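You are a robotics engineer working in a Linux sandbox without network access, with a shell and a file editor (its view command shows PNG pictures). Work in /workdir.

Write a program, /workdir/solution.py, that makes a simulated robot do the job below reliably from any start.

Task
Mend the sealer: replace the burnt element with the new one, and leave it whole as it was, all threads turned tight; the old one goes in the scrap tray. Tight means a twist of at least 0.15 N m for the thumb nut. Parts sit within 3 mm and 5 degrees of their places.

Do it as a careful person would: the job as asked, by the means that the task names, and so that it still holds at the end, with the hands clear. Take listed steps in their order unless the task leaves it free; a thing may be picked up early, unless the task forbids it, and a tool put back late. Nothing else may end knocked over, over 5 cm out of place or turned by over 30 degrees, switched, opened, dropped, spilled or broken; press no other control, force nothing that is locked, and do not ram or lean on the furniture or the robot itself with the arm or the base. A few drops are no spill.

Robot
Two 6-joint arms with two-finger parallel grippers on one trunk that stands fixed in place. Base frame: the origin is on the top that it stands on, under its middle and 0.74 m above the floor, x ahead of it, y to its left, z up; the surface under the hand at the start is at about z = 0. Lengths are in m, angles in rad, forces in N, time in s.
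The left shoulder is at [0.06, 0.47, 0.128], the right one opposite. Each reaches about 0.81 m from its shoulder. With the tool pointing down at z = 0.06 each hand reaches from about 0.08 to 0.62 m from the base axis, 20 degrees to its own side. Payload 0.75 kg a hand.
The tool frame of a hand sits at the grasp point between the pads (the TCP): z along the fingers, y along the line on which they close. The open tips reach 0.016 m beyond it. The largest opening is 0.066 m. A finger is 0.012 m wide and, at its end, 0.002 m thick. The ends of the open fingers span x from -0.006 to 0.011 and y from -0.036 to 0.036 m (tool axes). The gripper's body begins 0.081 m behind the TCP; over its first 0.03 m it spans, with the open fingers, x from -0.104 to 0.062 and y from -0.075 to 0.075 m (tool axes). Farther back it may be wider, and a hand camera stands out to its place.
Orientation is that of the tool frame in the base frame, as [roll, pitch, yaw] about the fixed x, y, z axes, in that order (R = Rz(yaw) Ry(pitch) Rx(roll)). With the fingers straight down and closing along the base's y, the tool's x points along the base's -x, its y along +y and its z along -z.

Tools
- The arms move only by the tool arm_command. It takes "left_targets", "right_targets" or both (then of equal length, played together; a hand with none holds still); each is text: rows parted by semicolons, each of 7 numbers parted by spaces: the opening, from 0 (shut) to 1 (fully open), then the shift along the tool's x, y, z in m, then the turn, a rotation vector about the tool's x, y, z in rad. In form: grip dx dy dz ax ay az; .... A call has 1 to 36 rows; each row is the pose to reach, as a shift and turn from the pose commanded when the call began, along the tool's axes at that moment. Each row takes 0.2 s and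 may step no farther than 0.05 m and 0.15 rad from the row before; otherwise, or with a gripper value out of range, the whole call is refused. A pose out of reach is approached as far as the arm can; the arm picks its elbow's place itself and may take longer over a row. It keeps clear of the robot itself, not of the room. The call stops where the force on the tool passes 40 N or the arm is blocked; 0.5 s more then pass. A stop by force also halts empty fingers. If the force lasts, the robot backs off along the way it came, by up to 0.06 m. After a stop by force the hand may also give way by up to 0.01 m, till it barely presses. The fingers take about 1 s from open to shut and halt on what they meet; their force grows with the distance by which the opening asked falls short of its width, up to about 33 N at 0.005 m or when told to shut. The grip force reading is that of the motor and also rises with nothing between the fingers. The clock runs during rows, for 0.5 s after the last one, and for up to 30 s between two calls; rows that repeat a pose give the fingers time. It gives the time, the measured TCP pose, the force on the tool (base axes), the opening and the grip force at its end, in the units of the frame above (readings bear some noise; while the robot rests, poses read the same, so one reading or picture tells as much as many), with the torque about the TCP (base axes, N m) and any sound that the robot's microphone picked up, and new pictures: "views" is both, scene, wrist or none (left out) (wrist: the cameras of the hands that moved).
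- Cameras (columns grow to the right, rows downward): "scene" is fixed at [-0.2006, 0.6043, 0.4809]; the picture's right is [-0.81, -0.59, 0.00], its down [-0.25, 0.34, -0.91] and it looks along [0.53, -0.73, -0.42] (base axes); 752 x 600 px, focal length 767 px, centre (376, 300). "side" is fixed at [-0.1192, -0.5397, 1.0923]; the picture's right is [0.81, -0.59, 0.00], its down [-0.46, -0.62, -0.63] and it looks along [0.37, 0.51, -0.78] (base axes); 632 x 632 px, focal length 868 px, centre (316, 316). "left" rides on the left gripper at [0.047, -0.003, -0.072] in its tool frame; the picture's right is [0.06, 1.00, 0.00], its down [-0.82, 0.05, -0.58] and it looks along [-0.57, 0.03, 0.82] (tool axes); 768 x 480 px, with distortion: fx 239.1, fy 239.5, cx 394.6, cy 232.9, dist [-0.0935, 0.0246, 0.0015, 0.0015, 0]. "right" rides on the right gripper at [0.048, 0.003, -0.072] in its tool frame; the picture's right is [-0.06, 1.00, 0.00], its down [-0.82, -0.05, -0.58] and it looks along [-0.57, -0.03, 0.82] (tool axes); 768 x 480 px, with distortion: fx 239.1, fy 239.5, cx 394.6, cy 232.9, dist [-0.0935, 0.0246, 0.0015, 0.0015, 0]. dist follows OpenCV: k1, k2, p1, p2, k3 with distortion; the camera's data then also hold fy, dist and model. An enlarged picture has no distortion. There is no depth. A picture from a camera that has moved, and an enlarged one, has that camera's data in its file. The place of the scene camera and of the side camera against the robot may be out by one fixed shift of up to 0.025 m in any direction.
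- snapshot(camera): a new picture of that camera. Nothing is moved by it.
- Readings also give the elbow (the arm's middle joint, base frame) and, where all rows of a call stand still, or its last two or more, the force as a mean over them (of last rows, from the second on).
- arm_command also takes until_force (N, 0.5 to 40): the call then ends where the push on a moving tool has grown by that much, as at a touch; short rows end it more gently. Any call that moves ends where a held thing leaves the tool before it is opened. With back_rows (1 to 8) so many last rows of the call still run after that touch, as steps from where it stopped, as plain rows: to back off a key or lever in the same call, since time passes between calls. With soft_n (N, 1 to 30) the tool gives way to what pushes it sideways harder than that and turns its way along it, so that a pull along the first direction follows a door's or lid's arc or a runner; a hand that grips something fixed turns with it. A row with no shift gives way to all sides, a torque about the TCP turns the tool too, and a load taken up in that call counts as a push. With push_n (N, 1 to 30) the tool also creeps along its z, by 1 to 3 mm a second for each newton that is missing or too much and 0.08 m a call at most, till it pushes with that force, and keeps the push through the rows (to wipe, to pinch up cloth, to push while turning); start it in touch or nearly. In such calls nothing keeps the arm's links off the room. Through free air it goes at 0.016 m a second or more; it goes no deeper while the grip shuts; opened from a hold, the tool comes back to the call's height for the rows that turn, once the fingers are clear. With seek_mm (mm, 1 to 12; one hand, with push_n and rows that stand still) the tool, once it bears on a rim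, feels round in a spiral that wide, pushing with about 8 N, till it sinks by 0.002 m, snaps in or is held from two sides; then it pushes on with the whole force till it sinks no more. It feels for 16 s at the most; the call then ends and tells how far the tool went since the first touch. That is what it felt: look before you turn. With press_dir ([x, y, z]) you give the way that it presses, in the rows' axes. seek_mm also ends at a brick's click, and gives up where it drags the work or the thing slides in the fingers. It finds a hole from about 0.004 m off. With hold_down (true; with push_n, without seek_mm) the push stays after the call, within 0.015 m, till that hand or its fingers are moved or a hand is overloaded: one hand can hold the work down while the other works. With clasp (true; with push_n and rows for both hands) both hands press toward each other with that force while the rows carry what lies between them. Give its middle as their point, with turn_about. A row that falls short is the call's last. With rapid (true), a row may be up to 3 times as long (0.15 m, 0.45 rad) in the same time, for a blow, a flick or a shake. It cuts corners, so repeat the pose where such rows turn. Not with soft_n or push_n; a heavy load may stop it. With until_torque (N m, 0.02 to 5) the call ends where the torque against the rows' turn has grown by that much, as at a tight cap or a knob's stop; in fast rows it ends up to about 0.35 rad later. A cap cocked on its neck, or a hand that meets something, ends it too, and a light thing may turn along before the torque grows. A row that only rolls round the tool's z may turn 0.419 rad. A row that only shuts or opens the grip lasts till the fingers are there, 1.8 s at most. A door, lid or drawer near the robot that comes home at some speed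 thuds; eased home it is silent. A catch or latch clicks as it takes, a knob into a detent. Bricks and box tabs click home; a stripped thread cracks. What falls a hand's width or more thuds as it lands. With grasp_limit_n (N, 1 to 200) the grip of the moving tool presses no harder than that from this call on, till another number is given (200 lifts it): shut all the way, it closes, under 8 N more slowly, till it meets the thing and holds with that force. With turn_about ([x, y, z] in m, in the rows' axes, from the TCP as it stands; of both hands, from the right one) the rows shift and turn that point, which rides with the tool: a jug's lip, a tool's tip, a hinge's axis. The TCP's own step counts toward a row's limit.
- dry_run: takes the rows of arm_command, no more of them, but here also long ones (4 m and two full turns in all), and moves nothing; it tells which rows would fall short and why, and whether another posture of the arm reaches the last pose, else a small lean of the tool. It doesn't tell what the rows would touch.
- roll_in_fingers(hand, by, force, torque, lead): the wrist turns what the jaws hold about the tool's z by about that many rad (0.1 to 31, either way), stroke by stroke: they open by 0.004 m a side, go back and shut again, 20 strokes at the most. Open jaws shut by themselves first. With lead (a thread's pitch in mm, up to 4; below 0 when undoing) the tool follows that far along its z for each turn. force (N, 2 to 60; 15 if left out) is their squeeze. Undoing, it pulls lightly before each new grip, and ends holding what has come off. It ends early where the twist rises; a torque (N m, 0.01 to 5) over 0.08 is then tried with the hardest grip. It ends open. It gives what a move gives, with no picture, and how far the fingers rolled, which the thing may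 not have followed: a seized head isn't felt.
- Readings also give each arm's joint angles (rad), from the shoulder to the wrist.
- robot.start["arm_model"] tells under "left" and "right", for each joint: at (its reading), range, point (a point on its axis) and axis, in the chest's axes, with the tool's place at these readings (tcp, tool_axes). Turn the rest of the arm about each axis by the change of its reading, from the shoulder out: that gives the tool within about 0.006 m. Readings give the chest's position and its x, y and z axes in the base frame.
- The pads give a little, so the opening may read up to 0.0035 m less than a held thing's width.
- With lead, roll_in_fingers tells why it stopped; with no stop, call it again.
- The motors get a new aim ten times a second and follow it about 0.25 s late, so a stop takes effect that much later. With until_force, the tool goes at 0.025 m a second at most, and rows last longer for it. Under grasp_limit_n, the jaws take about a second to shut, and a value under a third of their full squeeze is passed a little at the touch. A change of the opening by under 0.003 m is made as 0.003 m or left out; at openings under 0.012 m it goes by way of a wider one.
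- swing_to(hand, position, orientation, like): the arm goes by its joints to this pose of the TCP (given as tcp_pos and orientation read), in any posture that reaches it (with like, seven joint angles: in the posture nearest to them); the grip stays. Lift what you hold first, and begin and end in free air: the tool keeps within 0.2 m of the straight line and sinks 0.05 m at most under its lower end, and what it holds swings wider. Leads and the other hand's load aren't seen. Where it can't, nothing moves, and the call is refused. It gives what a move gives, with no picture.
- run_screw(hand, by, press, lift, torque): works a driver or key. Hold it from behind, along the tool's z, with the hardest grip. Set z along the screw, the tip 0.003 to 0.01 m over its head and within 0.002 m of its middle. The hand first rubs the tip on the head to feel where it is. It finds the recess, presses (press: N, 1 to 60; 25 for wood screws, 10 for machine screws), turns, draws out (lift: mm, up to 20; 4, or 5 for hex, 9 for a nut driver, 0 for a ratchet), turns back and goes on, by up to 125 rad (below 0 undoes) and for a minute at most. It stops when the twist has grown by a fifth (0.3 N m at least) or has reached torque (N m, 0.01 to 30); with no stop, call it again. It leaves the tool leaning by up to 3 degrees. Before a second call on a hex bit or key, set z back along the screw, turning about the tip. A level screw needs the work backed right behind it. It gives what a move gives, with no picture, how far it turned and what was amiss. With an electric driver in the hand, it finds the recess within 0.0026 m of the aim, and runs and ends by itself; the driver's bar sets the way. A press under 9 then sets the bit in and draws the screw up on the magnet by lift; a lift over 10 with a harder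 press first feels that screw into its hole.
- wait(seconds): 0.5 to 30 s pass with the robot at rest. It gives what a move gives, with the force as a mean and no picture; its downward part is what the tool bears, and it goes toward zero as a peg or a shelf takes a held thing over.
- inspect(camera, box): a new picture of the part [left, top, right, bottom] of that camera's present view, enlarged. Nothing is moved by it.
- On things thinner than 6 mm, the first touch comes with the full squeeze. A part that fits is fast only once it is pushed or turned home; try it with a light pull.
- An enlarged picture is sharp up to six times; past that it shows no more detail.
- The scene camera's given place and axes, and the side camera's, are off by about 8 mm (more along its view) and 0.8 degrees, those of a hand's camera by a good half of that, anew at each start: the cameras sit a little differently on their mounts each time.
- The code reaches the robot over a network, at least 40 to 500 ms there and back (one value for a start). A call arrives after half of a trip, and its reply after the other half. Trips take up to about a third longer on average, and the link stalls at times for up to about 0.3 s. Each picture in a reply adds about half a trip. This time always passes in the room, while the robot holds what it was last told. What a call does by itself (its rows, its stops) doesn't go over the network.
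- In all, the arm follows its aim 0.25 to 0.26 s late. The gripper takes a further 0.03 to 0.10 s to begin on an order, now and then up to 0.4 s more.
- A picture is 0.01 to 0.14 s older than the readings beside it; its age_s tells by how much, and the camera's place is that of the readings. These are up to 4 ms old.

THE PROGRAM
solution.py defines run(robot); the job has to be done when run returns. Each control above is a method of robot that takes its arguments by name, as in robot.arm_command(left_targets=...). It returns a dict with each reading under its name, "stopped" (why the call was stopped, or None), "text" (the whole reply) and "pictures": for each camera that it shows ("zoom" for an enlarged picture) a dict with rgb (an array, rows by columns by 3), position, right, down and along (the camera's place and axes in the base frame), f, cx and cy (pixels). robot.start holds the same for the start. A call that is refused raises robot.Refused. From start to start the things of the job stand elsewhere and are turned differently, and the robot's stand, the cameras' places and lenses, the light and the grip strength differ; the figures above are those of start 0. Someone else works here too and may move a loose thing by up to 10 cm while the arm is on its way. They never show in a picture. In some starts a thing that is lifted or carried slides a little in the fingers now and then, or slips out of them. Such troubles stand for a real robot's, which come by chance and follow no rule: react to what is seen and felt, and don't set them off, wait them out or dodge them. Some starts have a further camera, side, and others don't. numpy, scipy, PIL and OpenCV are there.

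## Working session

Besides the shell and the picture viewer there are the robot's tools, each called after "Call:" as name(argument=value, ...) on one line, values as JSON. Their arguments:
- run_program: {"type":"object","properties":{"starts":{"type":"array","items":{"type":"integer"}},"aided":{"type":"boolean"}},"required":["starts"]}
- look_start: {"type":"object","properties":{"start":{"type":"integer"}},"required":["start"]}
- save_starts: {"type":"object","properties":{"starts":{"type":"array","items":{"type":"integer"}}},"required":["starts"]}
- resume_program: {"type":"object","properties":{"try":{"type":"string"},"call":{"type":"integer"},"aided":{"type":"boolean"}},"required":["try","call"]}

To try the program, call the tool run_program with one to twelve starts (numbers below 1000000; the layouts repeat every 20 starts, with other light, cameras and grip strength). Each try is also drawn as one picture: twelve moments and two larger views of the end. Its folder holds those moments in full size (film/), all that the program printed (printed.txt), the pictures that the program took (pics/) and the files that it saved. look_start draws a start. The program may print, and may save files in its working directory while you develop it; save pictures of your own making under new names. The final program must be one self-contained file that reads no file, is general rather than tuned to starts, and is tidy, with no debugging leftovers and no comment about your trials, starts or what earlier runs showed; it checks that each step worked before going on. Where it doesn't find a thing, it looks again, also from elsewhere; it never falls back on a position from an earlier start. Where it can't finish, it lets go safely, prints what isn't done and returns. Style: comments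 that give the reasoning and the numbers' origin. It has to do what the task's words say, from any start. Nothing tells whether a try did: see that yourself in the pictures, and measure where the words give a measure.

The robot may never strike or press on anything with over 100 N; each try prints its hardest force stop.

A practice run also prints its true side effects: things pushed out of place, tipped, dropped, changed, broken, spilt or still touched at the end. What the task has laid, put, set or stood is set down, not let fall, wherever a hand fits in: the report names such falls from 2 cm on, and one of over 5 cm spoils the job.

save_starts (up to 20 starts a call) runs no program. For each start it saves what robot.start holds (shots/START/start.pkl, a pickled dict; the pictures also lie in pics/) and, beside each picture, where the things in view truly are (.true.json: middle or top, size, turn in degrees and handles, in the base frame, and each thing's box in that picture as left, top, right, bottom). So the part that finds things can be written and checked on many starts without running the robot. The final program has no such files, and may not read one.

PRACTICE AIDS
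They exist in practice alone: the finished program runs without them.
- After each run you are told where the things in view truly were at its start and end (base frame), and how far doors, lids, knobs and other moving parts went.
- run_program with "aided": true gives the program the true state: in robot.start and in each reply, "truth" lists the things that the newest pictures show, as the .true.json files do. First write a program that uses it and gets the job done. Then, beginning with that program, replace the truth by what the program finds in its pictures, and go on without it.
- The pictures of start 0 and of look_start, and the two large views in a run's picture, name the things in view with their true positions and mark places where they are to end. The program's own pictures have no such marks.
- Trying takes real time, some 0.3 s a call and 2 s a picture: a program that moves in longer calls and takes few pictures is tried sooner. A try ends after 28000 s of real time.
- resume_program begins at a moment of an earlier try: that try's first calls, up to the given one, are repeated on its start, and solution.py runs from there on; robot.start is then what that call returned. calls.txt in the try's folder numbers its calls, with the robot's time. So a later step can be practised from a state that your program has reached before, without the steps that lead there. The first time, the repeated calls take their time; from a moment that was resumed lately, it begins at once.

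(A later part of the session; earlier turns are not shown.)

```bash
cd /workdir && wc -l src/*.py && cat src/0_head.py src/a_geom.py src/c_shapes.py
```

```text
    9 src/0_head.py
  127 src/a_geom.py
  282 src/b_vision.py
  176 src/c_shapes.py
  362 src/d_hand.py
   97 src/dev.py
  864 src/e_job.py
   22 src/f_run.py
 1939 total
"""Mend the sealer: thumb nuts and cover off, the burnt element into the scrap tray, the new element onto
its pins, the cover back, and the nuts tight again.

The holes leave about a millimetre of play, while the arms' readings are off by up to a centimetre. So the
hands steer by their own cameras: the edges of the sealer and of each part are fitted to every picture, and
all poses are kept in the sealer's frame. Each step ends by looking at what it did, and can be begun again
from wherever a slipped or moved part has left things.
"""

import itertools
from functools import partial

import cv2
import numpy as np
from scipy.ndimage import gaussian_filter1d
from scipy.spatial import ConvexHull
from scipy.spatial.transform import Rotation

MM = 0.001
DEG = np.pi / 180
X, Y, Z = np.eye(3)


class Setback(Exception):
    """A step did not work; it may when it is tried again."""


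# ---------------------------------------------------------------------------------------------
# Poses (4 x 4 matrices)
# ---------------------------------------------------------------------------------------------

def rot(vector):
    return Rotation.from_rotvec(vector).as_matrix()


def rotvec(matrix):
    return Rotation.from_matrix(matrix).as_rotvec()


def pose(place=(0, 0, 0), axes=np.eye(3)):
    result = np.eye(4)
    result[:3, :3] = axes
    result[:3, 3] = place
    return result


def squared_up(axes):
    """The rotation nearest to three rounded axes, given as rows."""
    u, _, v = np.linalg.svd(np.array(axes, float).T)
    return u @ v


def inv(t):
    return pose(-t[:3, :3].T @ t[:3, 3], t[:3, :3].T)


def apply(t, points):
    return np.asarray(points, float) @ t[:3, :3].T + t[:3, 3]


def small(six):
    """The pose for a shift and a rotation vector."""
    return pose(six[:3], rot(six[3:]))


def six(t):
    return np.r_[t[:3, 3], rotvec(t[:3, :3])]


def twist(a, b):
    """Shift and turn from pose a to pose b, along the axes of their common frame."""
    return np.r_[b[:3, 3] - a[:3, 3], rotvec(b[:3, :3] @ a[:3, :3].T)]


def raised(t, height):
    return pose(height * Z) @ t


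def unit(v):
    return v / (np.linalg.norm(v, axis=-1, keepdims=True) + 1e-12)


def ring(count):
    """Level directions all round."""
    angles = np.arange(count) * 2 * np.pi / count
    return np.c_[np.cos(angles), np.sin(angles), 0 * angles]


def flat(place, yaw=0.0):
    """A level pose."""
    return pose(place, rot(yaw * Z))


def yaw_of(t):
    return np.arctan2(t[1, 0], t[0, 0])


def wrapped(angle, period):
    return (angle + period / 2) % period - period / 2


def tilt_of(t):
    return np.arccos(np.clip(t[2, 2], -1, 1))


def levelled(t, height):
    return flat([t[0, 3], t[1, 3], height], yaw_of(t))


def box(x, y, z):
    """The low and the high corner, from three ranges in mm."""
    return np.array([x, y, z], float).T * MM


def corners_of(low_and_high):
    return np.array(list(itertools.product(*low_and_high.T)))


def wire_frame(low_and_high, step=8 * MM):
    """Points along the twelve edges of a box."""
    return np.concatenate([np.linspace(a, b, 2 + int(np.linalg.norm(b - a) / step))
                           for a, b in itertools.combinations(corners_of(low_and_high), 2) if (a != b).sum() == 1])


def distance(corners, points):
    """About how far the nearest of the points lies outside the convex solid with these corners."""
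    planes = ConvexHull(corners).equations
    return (points @ planes[:, :3].T + planes[:, 3]).max(1).min()


def downward(place, yaw=0.0, lean=0.0):
    """Tool pose with the fingers down. At yaw 0 they close along y and the camera looks toward +x;
    lean swings the fingertips away from the camera's side, about the line on which they close."""
    return pose(place, rot(yaw * Z) @ np.diag([-1.0, 1.0, -1.0]) @ rot(-lean * Y))



# ---------------------------------------------------------------------------------------------
# The shapes, as measured in enlarged pictures. The sealer's frame lies on the table under the middle
# of the element: y runs along the element away from the hinge, the studs are toward -x. A loose
# part's frame lies in the middle of its top, with y along its length.
# ---------------------------------------------------------------------------------------------

BODY = box((-54, 42), (-193, 143), (4, 58))
POSTS = box((-26, 26), (-187, -159), (58, 112))
LEVER = box((-17, 17), (0, 300), (-20, 12))  # the sealer's arm with its pad, along y from the hinge
LEVER_OPEN = pose([0, -173 * MM, 98 * MM], rot(125 * DEG * X))
STUDS = np.array([[-34, -70, 0], [-34, 70, 0]]) * MM
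STUD_TOP, PIN_TOP = 72 * MM, 71.3 * MM
RAIL = box((-5, 5), (-98, 98), (58, 64))
FITTINGS = [RAIL] + [stud + box((-3, 3), (-3, 3), (58, 72)) for stud in STUDS]
REST = [box((-20, 20), (-70, 70), (0, 4)), box((-20, 20), (-68, -56), (4, 16)), box((-20, 20), (56, 68), (4, 16))]
ELEMENT = box((-7, 7), (-98, 98), (-9, 0))
ON_EDGE = box((-4.5, 4.5), (-98, 98), (-14, 0))  # an element that has fallen on its side; the ribbon is toward +x
ELEMENT_HOLES = np.array([[0, -88, 0], [0, 88, 0]]) * MM
CHANNEL = box((-12.4, 12.4), (-102, 102), (-19, 0))
FLANGE = box((-50, -12.4), (-102, 102), (-19, -16.5))
COVER_HOLES = STUDS + FLANGE[1, 2] * Z
NUT = box((-13, 13), (-13, 13), (-18, 0))
KNOB, COLLAR = np.array([[12.8, -12, 0], [7, -18, -12]]) * MM  # the nut's two bodies: radius, foot and top
KNOB_MIDDLE = -6 * MM * Z
TRAY = box((-50, 50), (-125, 125), (-25, 0))
TRAY_WALLS = [box(x, y, (-25, 0)) for x, y in (((-50, -47), (-125, 125)), ((47, 50), (-125, 125)),
                                               ((-50, 50), (-125, -122)), ((-50, 50), (122, 125)))]
TRAY_FLOOR = 4 * MM

# In the tool's frame, for the finger on the +y side of shut jaws.
TIP = 16 * MM
TIP_CORNERS = np.array([[8.7, -0.3, 16], [-1.35, -0.3, 16], [8.7, 1.26, 16]]) * MM
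FINGER_HULLS = [np.array(h) * MM for h in (
    [[8.7, 0, 16], [-1.4, 0, 16], [8.7, 1.6, 16], [15.6, 18, -20], [-28, 6.8, -60], [-28, 30, -60], [23, 30, -60]],
    [[16, 7, -27], [16, 30, -27], [22, 7, -60], [22, 50, -60], [20, 40, -39], [-28, 7, -60], [-28, 50, -60]])]
# The gripper's body and its camera, in the tool's frame.
GRIPPER = [box((-104, 62), (-75, 75), (-125, -81)), box((30, 62), (-12, 12), (-90, -62))]
# The arm's links are 104 mm wide at the elbow; 6 mm a side are added for the error of the readings.
# x runs from a link's joint to the next, y along the joint's axis.
UPPER_ARM = np.array([[x, y, z] for y in (-56, 56) for x, z in ((-25, -25), (-25, 25), (295, -25), (335, -25), (315, 85))]) * MM
FOREARM = np.array([[x, side * y, z] for side in (-1, 1) for z in (-24, 24) for x, y in ((-24, 58), (70, 58), (200, 28))]) * MM


def finger_hulls(gap):
    return [(hull + gap / 2 * Y) * [1, side, 1] for hull in FINGER_HULLS for side in (-1, 1)]


def finger_edges(gap):
    edges = Edges()
    for side in (-1, 1):
        mirror = np.array([1, side, 1])
        front, back, outer = TIP_CORNERS + gap / 2 * Y
        for a, b, outward in ((front, back, [0, -1, 0.3]),
                              (outer, outer + np.array([4.87, 11.43, -25]) * MM, [0.3, 1, 0.3]),
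                              (back, back + np.array([-8.88, 2.49, -25]) * MM, [-0.3, -1, 0])):
            edges.line(a * mirror, b * mirror, outward * mirror, dark, 0.7 * MM)
    return edges


def sealer_edges(eye):
    """The blue body, the steel rail under the element, and the studs."""
    edges = Edges()
    edges.name = 'body'  # DEV
    edges.outline(*BODY, 5 * MM, eye, blue, foot=False)
    edges.name = 'rail'  # DEV
    edges.rectangle(*RAIL, RAIL[1, 2], warm, 6 * MM)
    for stud in STUDS:
        away = unit((stud - eye) * (X + Y))
        across = np.cross(Z, away)
        edges.name = 'stud'  # DEV
        for side in (across, -across):
            edges.line(stud + 2.9 * MM * side + 60 * MM * Z, stud + 2.9 * MM * side + 69 * MM * Z, side, warm, 1.5 * MM)
        # The tip is chamfered: from above its shoulder is the outline, from a slant its flat end.
        steep = np.linalg.norm((stud - eye)[:2]) < 0.45 * (eye[2] - STUD_TOP)
        radius, height = (2.9 * MM, STUD_TOP - 2 * MM) if steep else (2 * MM, STUD_TOP)
        outward = np.array([rot(angle * Z) @ away for angle in np.linspace(-0.8, 0.8, 6)])
        edges.name = 'stip%d' % steep  # DEV
        edges.add(stud + radius * outward + height * Z, np.cross(Z, outward), outward, warm)
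    return edges


def cover_edges(eye):
    """The orange strip on the channel, and the steel flange with its two holes."""
    edges = Edges()
    edges.name = 'cstr'  # DEV
    edges.outline(CHANNEL[0] * (X + Y) - 1.6 * MM * Z, CHANNEL[1], 0.5 * MM, eye, warm)
    low, high = FLANGE
    corners = np.array([[high[0], low[1]], low[:2], [low[0], high[1]], high[:2]])
    for a, b, outward in zip(corners, corners[1:], (-Y, -X, Y)):
        edges.name = 'cfl' + ''.join('-.+'[int(c) + 1] for c in outward)  # DEV
        edges.line([*a, high[2]], [*b, high[2]], outward, steel, 4 * MM)
    edges.name = 'chole'  # DEV
    for hole in COVER_HOLES:
        edges.circle(hole, 4 * MM, dark)
    return edges.keep(~behind(edges.points, eye, CHANNEL[0] + MM, CHANNEL[1] - MM))


def ribbon_edges(eye):
    edges = Edges()
    edges.name = 'erib'  # DEV
    edges.rectangle((-1.5 * MM, -83 * MM), (1.5 * MM, 83 * MM), 0, dark, 6 * MM)
    return edges


def element_edges(quality, lie, eye):
    """A bar with a darker ribbon along its top and a hole near each end."""
    edges, bar = Edges(), ON_EDGE if lie == 'on its side' else ELEMENT
    edges.name = 'etop'  # DEV
    if lie == 'upright' or quality is warm:
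        edges.outline(*bar, 0.1 * MM, eye, quality)
    else:  # in their shade, the white bar's flanks are as grey as the table
        edges.rectangle(*bar, 0, quality)
    if lie == 'upright':
        edges.include(ribbon_edges(eye), np.eye(4))
    edges.name = 'ehole'  # DEV
    for hole in ELEMENT_HOLES:
        if lie == 'on its side':  # only its ends tell how far away it is
            edges.line(bar[1, 1] * unit(hole) - 3 * MM * X, bar[1, 1] * unit(hole) + 3 * MM * X, unit(hole), quality, 0.6 * MM)
        else:
            edges.circle(hole, 2.7 * MM, dark)
    return edges


def nut_outline(eye):
    """The nut from any side: the outline of knob and collar, both taken as round, and the bore at the near end."""
    edges = Edges()
    for (radius, foot, top), (other_radius, other_foot, other_top) in ((KNOB, COLLAR), (COLLAR, KNOB)):
        body, rim = Edges(), ring(int(radius / (0.2 * MM)))
        for height, end in ((foot, -1), (top, 1)):
            outer = rim[(rim @ eye > radius) != (end * (eye[2] - height) > 0)]
            body.add(radius * outer + height * Z, np.cross(Z, outer), outer + end * Z, brass)
        if np.linalg.norm(eye[:2]) > 0.2 * abs(eye[2]):
            for turn in np.array([-1, 1]) * np.arccos(min(1, radius / np.linalg.norm(eye[:2]))):
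                side = rot(turn * Z) @ unit(eye * (X + Y))
                body.line(radius * side + foot * Z, radius * side + top * Z, side, brass, 1.5 * MM)
        sights = body.points + np.linspace(-0.03, 0.03, 61)[:, None, None] * unit(body.points - eye)
        crossing = (np.linalg.norm(sights[..., :2], axis=-1) < other_radius) & \
                   (sights[..., 2] > other_foot - 0.5 * MM) & (sights[..., 2] < other_top + 0.5 * MM)
        edges.include(body.keep(~crossing.any(0)), np.eye(4))
    steepness = abs(unit(eye - KNOB_MIDDLE)[2])
    face, end, bore = (0, 0, 3.3 * MM) if eye[2] > 0 else (KNOB[1], COLLAR[1], 2.7 * MM)
    if steepness > 0.55:
        near = ring(64)[ring(64) @ eye > KNOB[0]]
        edges.add(KNOB[0] * near + face * Z, np.cross(Z, near), near, warm)
    if steepness > 0.3:
        edges.circle((0, 0, end), bore, dark, 32)
    return edges


def nut_edges(eye):
    """The twelve-sided top of the knob and its bore: they tell an upright nut's place best, and how it is turned."""
    edges = Edges()
    corners = NUT[1, 0] * ring(12)
    for a, b in zip(corners, np.roll(corners, -1, 0)):
        edges.name = 'top%d' % ((eye - a) @ (a + b) > 0)  # DEV
        edges.line(a, b, unit(a + b), warm, 1.1 * MM)
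    edges.name = 'bore'  # DEV
    edges.circle((0, 0, 0), 3.3 * MM, dark, 24)
    return edges


def round_nut_edges(eye):
    """The same for a nut that may be turned any way."""
    edges = Edges()
    edges.circle((0, 0, 0), KNOB[0], warm, 48)
    edges.circle((0, 0, 0), 3.3 * MM, dark, 24)
    return edges


def tray_edges(eye):
    edges = Edges()
    edges.name = 'tray'  # DEV
    edges.outline(*TRAY, 3 * MM, eye, dark, 6 * MM, foot=False)
    return edges
```

```bash
cd /workdir && cat src/b_vision.py
```

```text
# ---------------------------------------------------------------------------------------------
# Pictures, and fitting the edges of a known shape to them
# ---------------------------------------------------------------------------------------------

class View:
    """One picture with its lens. `camera` is the camera's pose, at first as the robot gives it."""

    def __init__(self, picture):
        self.rgb = picture['rgb'].astype(np.float32)
        self.height, self.width = self.rgb.shape[:2]
        self.focal = np.array([picture['f'], picture.get('fy', picture['f'])])
        self.centre = np.array([picture['cx'], picture['cy']])
        self.dist = np.array(picture.get('dist', np.zeros(5)), float)
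        self.camera = pose(picture['position'],
                           squared_up([picture['right'], picture['down'], picture['along']]))
        self.blocked = np.zeros((self.height, self.width), bool)
        self.close = False
        self.white = np.percentile(self.rgb[::4, ::4].min(-1), 99.5)

    def project(self, points):
        """Pixels of points given in the camera's frame."""
        z = np.maximum(points[..., 2], 1e-4)
        x, y = np.clip(points[..., 0] / z, -4, 4), np.clip(points[..., 1] / z, -4, 4)
        k1, k2, p1, p2, k3 = self.dist
        r = x * x + y * y
        gain = 1 + r * (k1 + r * (k2 + r * k3))
        return np.stack([x * gain + 2 * p1 * x * y + p2 * (r + 2 * x * x),
                         y * gain + p1 * (r + 2 * y * y) + 2 * p2 * x * y], -1) * self.focal + self.centre

    def pixels(self, points):
        return self.project(apply(inv(self.camera), points))

    def clear(self, pixels, margin=4):
        """Which pixels lie in the picture and are not behind the fingers."""
        u, v = np.moveaxis(np.round(pixels).astype(int), -1, 0)
        inside = (u >= margin) & (v >= margin) & (u < self.width - margin) & (v < self.height - margin)
        return inside & ~self.blocked[np.clip(v, 0, self.height - 1), np.clip(u, 0, self.width - 1)]

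    def colours(self, pixels):
        grid = np.clip(pixels, -9, 9999).astype(np.float32)
        return cv2.remap(self.rgb, grid[..., 0], grid[..., 1], cv2.INTER_LINEAR, borderMode=cv2.BORDER_REPLICATE)


# An edge is known by a quality that is greater inside the shape than outside. All are ratios, so
# that the brightness of the light drops out; the constants keep dark pixels' grain in check.

def blue(rgb):
    return (rgb[..., 2] - rgb[..., 0]) / (rgb.sum(-1) + 25)


def warm(rgb):
    return -blue(rgb)


def light(rgb):
    # The second term stretches the near-whites, which a bright picture squeezes together.
    return 0.3 * np.log(rgb.sum(-1) + 30) - 0.08 * np.log(800 - rgb.sum(-1))


def dark(rgb):
    return -light(rgb)


def steel(rgb):
    return light(rgb) + warm(rgb)


def brass(rgb):
    """Yellower than grey, which the cover's orange and the sealer's blue are not."""
    return np.minimum(2 * rgb[..., 1] - rgb[..., 0] - rgb[..., 2], rgb[..., 0] - rgb[..., 2]) / (rgb.sum(-1) + 25)


def behind(points, eye, low, high):
    """Which points the box from low to high hides from the eye."""
    sight = np.where(abs(points - eye) < 1e-9, 1e-9, points - eye)
    a, b = (np.array(low) - eye) / sight, (np.array(high) - eye) / sight
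    enter, leave = np.minimum(a, b).max(1), np.maximum(a, b).min(1)
    return (enter < leave) & (enter < 0.999) & (leave > 0)


class Edges:
    """Points along a shape's edges, each with the edge's direction, its outward side and its quality."""

    def __init__(self):
        self.points, self.along, self.outward = np.zeros((3, 0, 3))
        self.quality = np.zeros(0, object)
        self.names = np.zeros(0, object)  # DEV
        self.name = ''  # DEV

    def add(self, points, along, outward, quality):
        self.points = np.r_[self.points, points]
        self.along = np.r_[self.along, np.broadcast_to(along, points.shape)]
        self.outward = np.r_[self.outward, np.broadcast_to(outward, points.shape)]
        self.quality = np.r_[self.quality, np.full(len(points), quality, object)]
        self.names = np.r_[self.names, np.full(len(points), self.name, object)]  # DEV

    def keep(self, which):
        self.points, self.along = self.points[which], self.along[which]
        self.outward, self.quality = self.outward[which], self.quality[which]
        self.names = self.names[which]  # DEV
        return self

    def include(self, other, placed):
        self.add(apply(placed, other.points), other.along @ placed[:3, :3].T, other.outward @ placed[:3, :3].T, other.quality)
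        self.names[len(self.names) - len(other.names):] = other.names  # DEV

    def line(self, a, b, outward, quality, step=3 * MM):
        a, b = np.array(a, float), np.array(b, float)
        count = max(2, int(np.linalg.norm(b - a) / step))
        self.add(a + (b - a) * (np.arange(count)[:, None] + 0.5) / count, unit(b - a), outward, quality)

    def rectangle(self, low, high, height, quality, step=4 * MM):
        corners = np.array([[low[0], low[1], height], [high[0], low[1], height],
                            [high[0], high[1], height], [low[0], high[1], height]])
        for a, b in zip(corners, np.roll(corners, -1, 0)):
            self.name = self.name[:4] + ''.join('-.+'[int(c) + 1] for c in np.round(np.cross(unit(b - a), Z)))  # DEV
            self.line(a, b, np.cross(unit(b - a), Z), quality, min(step, np.linalg.norm(b - a) / 6))

    def circle(self, centre, radius, quality, count=16):
        outward = ring(count)
        self.add(np.array(centre) + radius * outward, np.cross(Z, outward), outward, quality)

    def outline(self, low, high, radius, eye, quality, step=4 * MM, foot=True):
        """The outline, seen from the eye, of a box whose edges are rounded by the radius."""
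        core = np.array([np.array(low) + radius, np.array(high) - radius])
        for axis, si, sj in itertools.product(range(3), (0, 1), (0, 1)):
            i, j = (axis + 1) % 3, (axis + 2) % 3
            corner = np.zeros(3)
            corner[[i, j]] = 2 * si - 1, 2 * sj - 1
            a = np.where(corner > 0, core[1], core[0])
            facing = corner * (eye - a) > radius
            if facing[i] == facing[j] or (corner[2] < 0 and not foot):
                continue
            sight = (eye - a) * abs(corner)
            sine = radius / np.linalg.norm(sight)
            normal = np.cross(np.eye(3)[axis], unit(sight))
            normal = normal * np.sign(normal @ corner) * np.sqrt(1 - sine ** 2) + unit(sight) * sine
            a = a + radius * normal
            self.name = self.name[:4] + ''.join('-.+'[int(c) + 1] for c in corner)  # DEV
            length = (core[1] - core[0]) * (1 - abs(corner))
            if length.max() > step:
                self.line(a, a + length, normal, quality, min(step, length.max() / 8))


def find_edges(view, edges, to_camera, reach):
    """Search up to `reach` pixels to both sides of each edge point for a step in its quality.
    Gives the pixels found, the edges' normals there, which points are in sight and which had a step."""
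    points = apply(to_camera, edges.points)
    pixels = view.project(points)
    along = unit(view.project(points + 1e-4 * edges.along @ to_camera[:3, :3].T) - pixels)
    outward = view.project(points + 1e-4 * edges.outward @ to_camera[:3, :3].T) - pixels
    normal = np.c_[along[:, 1], -along[:, 0]]
    normal *= np.sign((outward * normal).sum(1))[:, None]
    offsets = np.arange(-reach - 2, reach + 2.01, 0.5)
    probes = pixels[:, None] + offsets[None, :, None] * normal[:, None]
    rgb = sum(view.colours(probes + k * along[:, None]) for k in (-1, 0, 1)) / 3
    value = np.zeros(rgb.shape[:2], np.float32)
    for quality in set(edges.quality):
        value[edges.quality == quality] = quality(rgb[edges.quality == quality])
    step = value[:, :-8] - value[:, 8:]
    # The lamp's glare bleaches a warm colour. The step in brightness then stands in, though for less than a true one.
    bleached = ((edges.quality == warm) | (edges.quality == brass))[:, None] & (rgb[:, :-8].min(-1) > 240)
    step = np.where(bleached, 0.06 * np.tanh((light(rgb[:, :-8]) - light(rgb[:, 8:])) / 0.06), step)
    step = gaussian_filter1d(step, 1.0, axis=1)
    # Of two like steps the one nearer to the expected place wins.
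    score = np.where(view.clear(probes[:, 4:-4]), step * (1 - 0.4 * (offsets[4:-4] / reach) ** 2), -1)
    best, rows = score.argmax(1), np.arange(len(points))
    # The ratios shift a blurred edge toward its darker side; the change of colour itself does not.
    window = best[:, None] + np.arange(9)
    near = rgb[rows[:, None], window]
    change = np.maximum((np.diff(near, axis=1) * (near[:, -1:] - near[:, :1])).sum(-1), 0) ** 2 + 1e-9
    offset = (change * (offsets[window[:, :-1]] + 0.25)).sum(1) / change.sum(1)
    offset += 0.6 * ((edges.quality == dark) & (near[:, -1, :2].min(1) > 248))  # glare blooms into a hole by so much
    stepped = score[rows, best] > 0.03
    # Where the lamp's glare has burnt out both sides of an edge, the lack of a step says nothing.
    glare = rgb[:, abs(offsets) <= 1.5].min((1, 2)) > max(170, 0.9 * view.white)
    in_sight = view.clear(pixels) & (points[:, 2] > 0.02) & (stepped | ~glare)
    return pixels + offset[:, None] * normal, normal, in_sight, in_sight & stepped


class Fit:
    """The pose of a shape that lays its edges on those in the pictures.

    shape(eye) gives the edges to be seen from a point in the shape's frame. The pose starts at
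    `start` and is drawn toward `expected` as the covariance `spread` (shift and turn along the
    shape's own axes) says. The search narrows from `reach` pixels of a plain picture to two.
    Of the `visible` edge points, `count` lie on an edge in the end; `share` is their part."""

    def __init__(self, views, shape, expected, spread, reach=8, start=None):
        self.expected, self.prior = expected, spread
        self.pose = expected if start is None else start
        stiffness = np.linalg.inv(spread)
        reaches = [reach]
        while reaches[-1] > 1.5:
            reaches.append(reaches[-1] * 0.65)
        for reach in reaches + reaches[-1:]:
            sightings = [self.sight(view, shape, reach) for view in views]
            for tolerance in (1.2, 0.8, 0.5, 0.35):
                slope, error, limit = self.errors(sightings, tolerance)
                # Errors along one edge go together, so a point counts as if good to 1.5 pixels only.
                weight = np.maximum(0, 1 - (error / limit) ** 2) ** 2 / (1.5 + 0.2 * reach) ** 2
                information = slope.T @ (slope * weight[:, None]) + stiffness
                pull = slope.T @ (weight * error) + stiffness @ six(inv(self.pose) @ expected)
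                self.pose = self.pose @ small(np.linalg.solve(information, pull))
        self.spread = np.linalg.inv(information)
        self.count = int((abs(error) < limit).sum())
        self.visible = sum(s[-1] for s in sightings)
        self.share = self.count / max(1, self.visible)
        self.merit = self.count * self.share
        self.dev = sightings, error, limit, getattr(self, 'seen', {})  # DEV

    def sight(self, view, shape, reach):
        zoom = max(1.0, view.focal[0] / 239) if view.close else 1.0
        edges = shape(apply(inv(self.pose), view.camera[:3, 3]))
        if len(edges.points) == 0:
            return view, edges.points, np.zeros((0, 2)), np.zeros((0, 2)), 1, zoom, 0
        reach = int(np.ceil(max(2, reach * zoom)))
        found, normal, in_sight, stepped = find_edges(view, edges, inv(view.camera) @ self.pose, reach)
        self.seen = getattr(self, 'seen', {}); self.seen[id(view)] = (edges, in_sight, stepped)  # DEV
        return view, edges.points[stepped], found[stepped], normal[stepped], reach, zoom, in_sight.sum()

    def errors(self, sightings, tolerance):
        slopes, errors, limits = [], [], []
        for view, points, found, normal, reach, zoom, _ in sightings:
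            to_camera = inv(view.camera) @ self.pose
            placed = apply(to_camera, points)
            pixels = view.project(placed)
            shift = np.stack([((view.project(placed + 1e-6 * axis) - pixels) * normal).sum(1) / 1e-6
                              for axis in to_camera[:3, :3].T], 1)
            slopes.append(np.c_[shift, np.cross(points, shift)])
            errors.append(((found - pixels) * normal).sum(1))
            limits.append(np.full(len(points), max(1.2 * np.sqrt(zoom), reach * tolerance)))
        return np.concatenate(slopes), np.concatenate(errors), np.concatenate(limits)


def best_of(fits):
    return max(fits, key=lambda fit: fit.merit)


def spread_of(shift, turn):
    """A covariance from standard deviations; each is one number or three."""
    return np.diag(np.r_[np.broadcast_to(shift, 3), np.broadcast_to(turn, 3)] ** 2)



def search(view, edges, expected, radius, swing, blur, hidden=None):
    """The level poses at which an outline, laid at the expected height, best matches a picture.

    They lie within `radius` and `swing` of the expected pose and are good to about `blur`. Each edge point
    votes with the step in its quality across the edge; the votes are capped so that no one stark edge wins."""
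    sight = expected[:3, 3] - view.camera[:3, 3]
    cell, span = blur / 1.5, np.linalg.norm(edges.points[:, :2], axis=1).max()
    margin = (abs(edges.points[:, 2]).max() + 2 * blur) * np.linalg.norm(sight) / abs(sight[2])
    n, rim = int(radius / cell), int((span + margin) / cell) + 2
    ticks = np.arange(-n - rim, n + rim + 1) * cell
    grid = expected[:3, 3] + ticks[:, None, None] * X + ticks[None, :, None] * Y
    pixels = view.pixels(grid)
    clear = view.clear(pixels)
    if hidden:
        clear &= ~hidden(grid.reshape(-1, 3)).reshape(clear.shape)
    rgb = view.colours(pixels)
    values = {quality: np.where(clear, quality(rgb), np.nan).astype(np.float32) for quality in set(edges.quality)}
    some = slice(None, None, max(1, len(edges.points) // 70))
    steps = int(swing * span / blur)
    best, best_yaw = np.full((2, 2 * n + 1, 2 * n + 1), -1.0)
    for yaw in yaw_of(expected) + np.linspace(-swing, swing, 2 * steps + 1) * (steps > 0):
        inner, outer = ((edges.points + side * blur * edges.outward)[some] @ rot(yaw * Z).T for side in (-1, 1))
        # Edges below the top are seen where the line of sight to them meets its level.
        inner, outer = (np.round((p - p[:, 2:] * sight / sight[2]) / cell).astype(int) + rim for p in (inner, outer))
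        score = np.zeros(best.shape, np.float32)
        for quality, (i, j, _), (k, m, _) in zip(edges.quality[some], inner, outer):
            step = values[quality][i:i + 2 * n + 1, j:j + 2 * n + 1] - values[quality][k:k + 2 * n + 1, m:m + 2 * n + 1]
            score += np.where(step == step, np.clip(step, -0.08, 0.08), 0)
        best_yaw[score > best] = yaw
        best = np.maximum(best, score)
    poses = []
    for _ in range(4):
        i, j = np.unravel_index(best.argmax(), best.shape)
        poses.append(flat(grid[i + rim, j + rim], best_yaw[i, j]))
        best[max(0, i - 4):i + 5, max(0, j - 4):j + 5] = -1
    return poses
```

```bash
cd /workdir && cat src/d_hand.py
```

```text
# ---------------------------------------------------------------------------------------------
# An arm: its kinematics, what its readings are worth, and how to bring it somewhere exactly
# ---------------------------------------------------------------------------------------------

JOINTS = [0, 1, 3, 4, 5, 6]  # of the seven listed, the third does not move
SHOULDER, ELBOW, ROLL = 1, 2, 5
FULL_GAP = 66 * MM


class Chain:
    """An arm's kinematics in the base frame, from robot.start['arm_model']."""

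    def __init__(self, start, side):
        model, chest = start['arm_model'][side], np.array(start['chest position'])
        self.zero = np.array(model['at'])[JOINTS]
        self.points = np.array(model['point'])[JOINTS] + chest
        self.axes = unit(np.array(model['axis'])[JOINTS])
        self.range = np.array(model['range'])[JOINTS]
        self.tool = pose(np.array(model['tcp']) + chest, squared_up(model['tool_axes']))

    def solve(self, q):
        """The tool's pose, and a point and the direction of each joint's axis."""
        t, points, axes = np.eye(4), [], []
        for point, axis, turn in zip(self.points, self.axes, rot(self.axes * (q - self.zero)[:, None])):
            points.append(apply(t, point))
            axes.append(t[:3, :3] @ axis)
            t = t @ pose(point - turn @ point, turn)
        return t @ self.tool, np.array(points), np.array(axes)

    def forward(self, q):
        return self.solve(q)[0]

    def jacobian(self, q, about=(0, 0, 0)):
        tool, points, axes = self.solve(q)
        return np.r_[np.cross(axes, apply(tool, about) - points).T, axes.T]

    def inverse(self, goal, q):
        """The joint angles near q that give the pose, or None."""
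        for _ in range(40):
            error = twist(self.forward(q), goal)
            if abs(error).max() < 1e-6:
                return q
            jacobian = self.jacobian(q)
            step = np.linalg.solve(jacobian.T @ jacobian + 1e-6 * np.eye(6), jacobian.T @ error)
            q = q + step * min(1, 0.4 / abs(step).max())
        return None

    def weight(self, q):
        """About what torque (N m) the arm's weight puts on each joint: 8 N at each link's middle."""
        tool, points, axes = self.solve(q)
        links = {1: points[1] + points[2], 2: points[2] + points[4], 4: points[4] + tool[:3, 3]}
        return np.array([sum(axes[j] @ np.cross(ends / 2 - points[j], -8 * Z)
                             for k, ends in links.items() if k >= j) for j in range(6)])


class Hand:
    """One arm with its gripper and camera. Poses given to it and by it are true poses in the sealer's frame.

    The readings are off by up to a centimetre and some degrees. A Kalman filter learns why from every
    sight of the sealer; its state is the joints' offsets (6), their sag under weight (6), the error in the
    sealer's place (6), and the error in the camera's seat about the fingertips (6)."""

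    # A joint comes to rest off its command by its sag, less its friction on the side from which it came, give or
    # take the scatter (rad, and rad for each N m of weight; all measured in free moves).
    SAG = np.array([0, 3.2, 2.4, 0, 0, 0]) * 1e-3
    FRICTION = np.array([2.5, 8, 9, 2, 4, 3.5]) * 1e-3
    LOADED_FRICTION = np.array([0, 1.6, 0, 0, 0, 0]) * 1e-3
    SCATTER = np.array([2.4, 3.5, 6, 3.3, 4.3, 3.3]) * 1e-3
    # The shortest step that breaks a joint loose for sure.
    RUN_UP = np.array([7, 5, 6, 12, 12, 12]) * 1e-3

    def __init__(self, robot, side):
        self.robot, self.side = robot, side
        self.facing = 90 * DEG if side == 'right' else -90 * DEG  # the yaw with the camera toward its shoulder
        self.chain = Chain(robot.start, side)
        self.take(robot.start)
        self.commanded, self.anchored, self.opening = self.read, False, 1.0
        self.mount = inv(self.read) @ View(robot.start['pictures'][side]).camera
        self.from_base = np.eye(4)
        self.bias = np.zeros(6)  # what this arm's joints rest off by beyond that
        self.idle_twists = []  # what the wrist's own friction reads as, rolling clockwise
        self.state = np.zeros(24)
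        self.doubt = np.diag(np.r_[[0.035] * 6, 0, 0.004, 0.006, 0.01, 0.01, 0,
                                   0.02, 0.02, 0.002, 0.004, 0.004, 0.03, [0.0003] * 3, [0.01] * 3] ** 2)
        self.seen_at = self.q

    # -- what the arm knows of itself --

    def take(self, reply):
        self.reply = reply
        self.read = pose(reply[self.side + '_tcp_pos'],
                         Rotation.from_euler('xyz', reply[self.side + '_orientation']).as_matrix())
        self.angles = list(reply[self.side + '_joint angles'])
        coarse = np.array(self.angles)[JOINTS]
        fine = self.chain.inverse(self.read, coarse)
        self.q = coarse if fine is None else fine
        self.gap = reply[self.side + '_finger_gap']
        self.force = np.array(reply[self.side + '_wrist_force'])  # DEV
        self.twist = -self.read[:3, 2] @ reply[self.side + '_ft_torque']

    def tool_at(self, q, state=None):
        state = self.state if state is None else state
        bent = q + state[:6] + state[6:12] * self.chain.weight(q)
        return small(state[12:18]) @ self.from_base @ self.chain.forward(bent)

    def seat(self, state=None):
        state = self.state if state is None else state
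        return pose(TIP * Z) @ small(state[18:]) @ pose(-TIP * Z) @ self.mount

    @property
    def tool(self):
        return self.tool_at(self.q)

    @property
    def place(self):
        return self.tool[:3, 3]

    def joints_for(self, goal):
        """The joint readings at which the tool truly has this pose, or None if it is out of reach."""
        wanted = inv(small(self.state[12:18]) @ self.from_base) @ goal
        # Start from the usual posture, turned toward the goal, so that the elbow stays up.
        seed = self.chain.zero.copy()
        tool, points, axes = self.chain.solve(seed)
        old, new = tool[:3, 3] - points[0], wanted[:3, 3] - points[0]
        seed[0] += axes[0, 2] * (np.arctan2(new[1], new[0]) - np.arctan2(old[1], old[0]))
        seed[ROLL] += axes[ROLL] @ twist(self.chain.forward(seed), wanted)[3:]
        bent = self.chain.inverse(wanted, seed)
        if bent is None:
            return None
        q = bent - self.state[:6]
        q = q - self.state[6:12] * self.chain.weight(q - self.state[6:12] * self.chain.weight(q))
        q[ROLL] = (q[ROLL] + np.pi) % (2 * np.pi) - np.pi
        return q if (q > self.chain.range[:, 0]).all() and (q < self.chain.range[:, 1]).all() else None

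    def must_reach(self, goal):
        q = self.joints_for(goal)
        if q is None:
            raise Setback(f'the {self.side} hand cannot reach where it has to go')
        return q

    def ease(self, goal):
        """How far the elbow is still bent at a pose (rad); 0 if it is out of reach."""
        q = self.joints_for(goal)
        return 0 if q is None else q[ELBOW]

    def within_reach(self, goal):
        """The pose, drawn toward the shoulder as far as it takes to keep the elbow bent."""
        for _ in range(15):
            if self.ease(goal) > 0.45:
                break
            goal = pose(5 * MM * unit((apply(self.from_base, self.chain.points[0]) - goal[:3, 3]) * (X + Y))) @ goal
        return goal

    def solids(self, q, gap):
        """The corners of the convex parts of the arm, the gripper and its fingers at these joint angles."""
        _, points, axes = self.chain.solve(q)
        tool, to_sealer = self.tool_at(q), self.tool_at(q) @ inv(self.chain.forward(q))
        solids = [apply(tool, corners_of(part)) for part in GRIPPER] + [apply(tool, hull) for hull in finger_hulls(gap)]
        for link, joint, following in ((UPPER_ARM, 1, 2), (FOREARM, 2, 4)):
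            along = unit(points[following] - points[joint])
            solids.append(apply(to_sealer @ pose(points[joint], np.c_[along, axes[joint], np.cross(along, axes[joint])]), link))
        return solids

    # -- looking --

    def view(self, around=None, width=200):
        """A picture from the hand's camera: the whole, or `width` pixels of it round a point, enlarged."""
        if around is None:
            reply = self.reply if self.side in self.reply.get('pictures', {}) else self.robot.snapshot(camera=self.side)
            picture = reply['pictures'][self.side]
            self.reply = {}
        else:
            whole = View(self.robot.start['pictures'][self.side])
            whole.camera = self.tool @ self.seat()
            half = np.array([width, width * whole.height / whole.width]) / 2
            middle = np.clip(whole.pixels(np.array(around)), half, np.array([whole.width, whole.height]) - half)
            box = [int(v) for v in np.r_[middle - half, middle + half]]
            picture = self.robot.inspect(camera=self.side, box=box)['pictures']['zoom']
        view = View(picture)
        view.close, view.camera = True, self.tool @ self.seat()
        blocked = np.zeros(view.blocked.shape, np.uint8)
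        for hull in finger_hulls(self.gap):
            corners = view.project(apply(inv(self.seat()), hull))
            cv2.fillConvexPoly(blocked, cv2.convexHull(corners.astype(np.int32)), 1)
        rim = int(view.focal[0] / 239 * 2 + 1) * 2 + 1
        view.blocked = cv2.dilate(blocked, np.ones((rim, rim), np.uint8)) > 0
        # What the filter's state leaves out grows with the way that the arm has come since its last look.
        drift = 0.0007 + 0.004 * min(1, np.linalg.norm(self.q - self.seen_at))
        self.doubt[:6, :6] += np.diag(np.array([0.5, 0.5, 0.7, 1, 1, 1]) * drift) ** 2
        self.seen_at = self.q
        view.picture = picture  # DEV
        return view

    def find_fingers(self):
        """Find where the camera sits against the fingertips: it differs by millimetres at each start."""
        view = self.view(apply(self.tool, [0, 0, 0.005]), 280)
        view.blocked[:] = False
        fit = Fit([view], lambda eye: finger_edges(self.gap), self.tool, spread_of(6 * MM, 0.005), 22)
        note('fingers', self.side, ps(inv(self.tool) @ fit.pose), '%.2f' % fit.share)  # DEV
        if fit.share > 0.85:
            self.mount = inv(fit.pose) @ view.camera
        return fit.share > 0.85

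    def camera(self, state):
        return self.tool_at(self.q, state) @ self.seat(state)

    def slope(self, placed):
        """How a thing at this pose would seem to shift and turn for an error in each part of the state."""
        seen = inv(placed) @ self.camera(self.state)
        return np.stack([six(seen @ inv(self.camera(self.state + 1e-5 * e)) @ placed) / 1e-5 for e in np.eye(24)], 1)

    def doubt_about(self, placed):
        slope = self.slope(placed)
        return slope @ self.doubt @ slope.T

    def learn(self, view, fit):
        """Learn where the hand truly is from a fit in the view just taken, whose spread included the hand's doubt.
        Gives the fitted pose as the corrected hand sees it."""
        gain = self.doubt @ self.slope(fit.expected).T @ np.linalg.inv(fit.prior)
        self.state = self.state + gain @ six(inv(fit.expected) @ fit.pose)
        self.doubt = self.doubt - gain @ (fit.prior - fit.spread) @ gain.T
        seen, view.camera = inv(view.camera) @ fit.pose, self.camera(self.state)
        return view.camera @ seen

    def rebase(self, sealer):
        """Take note that the sealer has been found at this pose, and not where it was thought to be."""
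        self.from_base = inv(sealer) @ small(self.state[12:18]) @ self.from_base
        self.state[12:18] = 0
        self.jolted(8 * MM)

    def jolted(self, shift=1.5 * MM):
        """The sealer is light: any touch may have moved it by about so much."""
        self.doubt[12:18, 12:18] += spread_of([shift, shift, 0], [0, 0, shift / 0.15])

    # -- moving --

    def anchor(self):
        """Rows count from the commanded pose, which no reading tells: at the start and after a stop it lies
        millimetres off the arm's. A swing to the pose that is read, in free air, makes it known."""
        if not self.anchored:
            self.commanded = self.read
            self.take(self.robot.swing_to(
                hand=self.side, position=self.read[:3, 3].tolist(), like=self.angles,
                orientation=Rotation.from_matrix(self.read[:3, :3]).as_euler('xyz').tolist()))
            note('anchor', ps(inv(self.commanded) @ self.read), self.reply['text'][:200].replace('\n', '|'))  # DEV
            self.anchored = True

    def send(self, poses, opening=None):
        """Play commanded poses (as the robot reads them): a row each, or more where a step is too long."""
        self.opening = self.opening if opening is None else min(1.0, opening / FULL_GAP)
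        steps = []
        for a, b in zip([self.commanded] + poses, poses):
            step = six(inv(a) @ b)
            only_rolls = abs(step[[0, 1, 3, 4]]).max() < 1e-4
            count = 1 + int(max(np.linalg.norm(step[:3]) / 0.045, np.linalg.norm(step[3:]) / (0.4 if only_rolls else 0.14)))
            steps += [a @ small(step * (k + 1) / count) for k in range(count)]
        while steps:
            rows, steps = [np.round(six(inv(self.commanded) @ p), 6) for p in steps[:36]], steps[36:]
            text = '; '.join(' '.join(f'{v:.6f}' for v in (self.opening, *row)) for row in rows)
            reply = self.robot.arm_command(**{self.side + '_targets': text})
            self.take(reply)
            self.commanded = self.commanded @ small(rows[-1])
            if reply['stopped']:
                note('STOP', reply['stopped'])  # DEV
                self.commanded, self.anchored = self.read, False
                raise Setback(f'the {self.side} hand was {reply["stopped"]}')

    def command(self, q, way):
        """The pose to command for joint angles. Each joint's command runs ahead by its friction on the side to which
        it is going (`way` 1 or -1); with 0 it is commanded to the middle of its friction, and stays stuck."""
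        weight = self.chain.weight(q)
        self.last = q - self.SAG * weight - self.bias + way * (self.FRICTION + self.LOADED_FRICTION * abs(weight))  # DEV
        return self.chain.forward(q - self.SAG * weight - self.bias + way * (self.FRICTION + self.LOADED_FRICTION * abs(weight)))

    def follow(self, route, opening=None):
        """Pass through joint angles."""
        way, poses = np.zeros(6), []
        for a, b in zip([self.q] + route, route):
            way = np.clip(way + (b - a) / 0.004, -1, 1)
            poses.append(self.command(b, way))
        self.send(poses + poses[-1:], opening)
        watch(self, route)  # DEV
        MOVES.append((self.side, route[-1], way, self.last, self.q, len(route), route[-1] - route[max(0, len(route) - 3)], True))  # DEV

    def move(self, *goals, step=25 * MM, opening=None):
        """Go in straight lines through true poses; the wrist turns as the joints do."""
        route = [self.q]
        for goal in goals:
            a, b = route[-1], self.must_reach(goal)
            first, last = self.chain.forward(a)[:3, 3], self.chain.forward(b)[:3, 3]
            turn = max(np.linalg.norm((self.chain.jacobian(q) @ (b - a))[3:]) for q in (a, b))
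            count = 1 + int(max(np.linalg.norm(last - first) / step, turn / 0.12))
            for u in np.arange(1, count + 1) / count:
                near = a + (b - a) * u
                q = self.chain.inverse(pose(first + (last - first) * u, self.chain.forward(near)[:3, :3]), near)
                route.append(near if q is None else q)
            route.append(b)  # a row of rest, or the trailing arm would cut the corner
        self.follow(route[1:-1], opening)

    def sunk(self, q, depth):
        """The joint angles after the tool has sunk. At the sealer's height the shoulder alone swings it nearly
        straight down, while the other joints stay stuck and so keep its aim. Lower down it takes all of them."""
        jacobian = self.chain.jacobian(q)
        swing = jacobian[:3, SHOULDER]
        if np.linalg.norm(swing[:2]) < 0.2 * abs(swing[2]) or q[ELBOW] < 0.8:
            return q - np.eye(6)[SHOULDER] * depth / swing[2]
        return q - np.linalg.solve(jacobian, np.eye(6)[2]) * depth

    def over(self, goal, height):
        """The joint angles from which the tool sinks by this height to a pose."""
        return self.sunk(self.must_reach(goal), -height)

    def sink(self, depth, step=2 * MM):
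        count = 1 + int(abs(depth) / step)
        self.follow([self.sunk(self.q, depth * (k + 1) / count) for k in range(count)])

    def grip(self, gap):
        """Set the fingers to a gap while the joints rest in the middle of their friction."""
        self.follow([self.q], gap)

    def settle(self, wanted, tolerance, about=(0, 0, 0), tries=12):
        """Bring the joints to angles, within a tolerance for the shift and turn of the point `about`.

        A joint sticks until its command is several milliradians off and then jumps, so it cannot take a small step.
        The joints that help most back off and come in again, while the others stay stuck where they are."""
        for attempt in range(tries + 1):
            q = self.q
            slope = np.kron(np.eye(2), self.from_base[:3, :3]) @ self.chain.jacobian(q, about) / np.array(tolerance)[:, None]
            error = slope @ (wanted - q)
            if np.linalg.norm(error) < 1 + 0.07 * attempt or attempt == tries:
                return
            options = []
            for moving in itertools.product((False, True), repeat=6):
                if any(moving):
                    moving, change = np.array(moving), np.zeros(6)
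                    change[moving] = np.linalg.lstsq(slope[:, moving], error, rcond=None)[0]
                    cost = np.sum((error - slope @ change) ** 2) + np.sum((slope * self.SCATTER * moving) ** 2)
                    options.append((cost, moving, change))
            _, moving, change = min(options, key=lambda option: option[0])
            # A short step is made by going past the mark and coming back; the shoulder does so from above.
            short = abs(change) < self.RUN_UP
            way = np.where((change < 0) ^ short, -1, 1)
            way[SHOULDER] = 1 if short[SHOULDER] else way[SHOULDER]
            way, mark = way * moving, q + change
            away = self.command(np.where(short, mark - way * self.RUN_UP, q), np.where(short, -way, way))
            there = self.command(mark, way)
            last = self.last  # DEV
            self.send([away, away, self.command(mark - way * 0.003, way), there, there])
            self.bias = np.clip(self.bias + 0.12 * np.clip(self.q - mark, -0.008, 0.008), -0.008, 0.008)
            SETTLES.append((self.side, q, change, way, short, last, self.q, self.bias.copy()))  # DEV
            detail('  settle %.1f' % np.linalg.norm(error), mm(change), 'miss', mm(self.q - q - change), '-> %.1f' % np.linalg.norm(slope @ (wanted - self.q)))  # DEV

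    def roll(self, angle, bearing=0.0, advance=0.0, step=0.35):
        """Turn the wrist alone to a joint angle. With bearing 1 the shoulder is about to slide down, with -1 up;
        the command advances along the fingers during the turn."""
        first, turn = self.command(self.q, bearing * np.eye(6)[SHOULDER]), angle - self.q[ROLL]
        count = 1 + int(abs(turn) / step)
        before = self.place  # DEV
        self.send([first @ flat(advance * u * Z, turn * u) for u in np.r_[np.arange(count + 1) / count, 1]])
        if abs(turn) > 1: detail('  roll %.1f gap %.1f' % (turn, self.gap * 1e3), mm(self.place - before), self.force)  # DEV
        if self.opening > 0 and turn > 1:
            self.idle_twists.append(self.twist)
```

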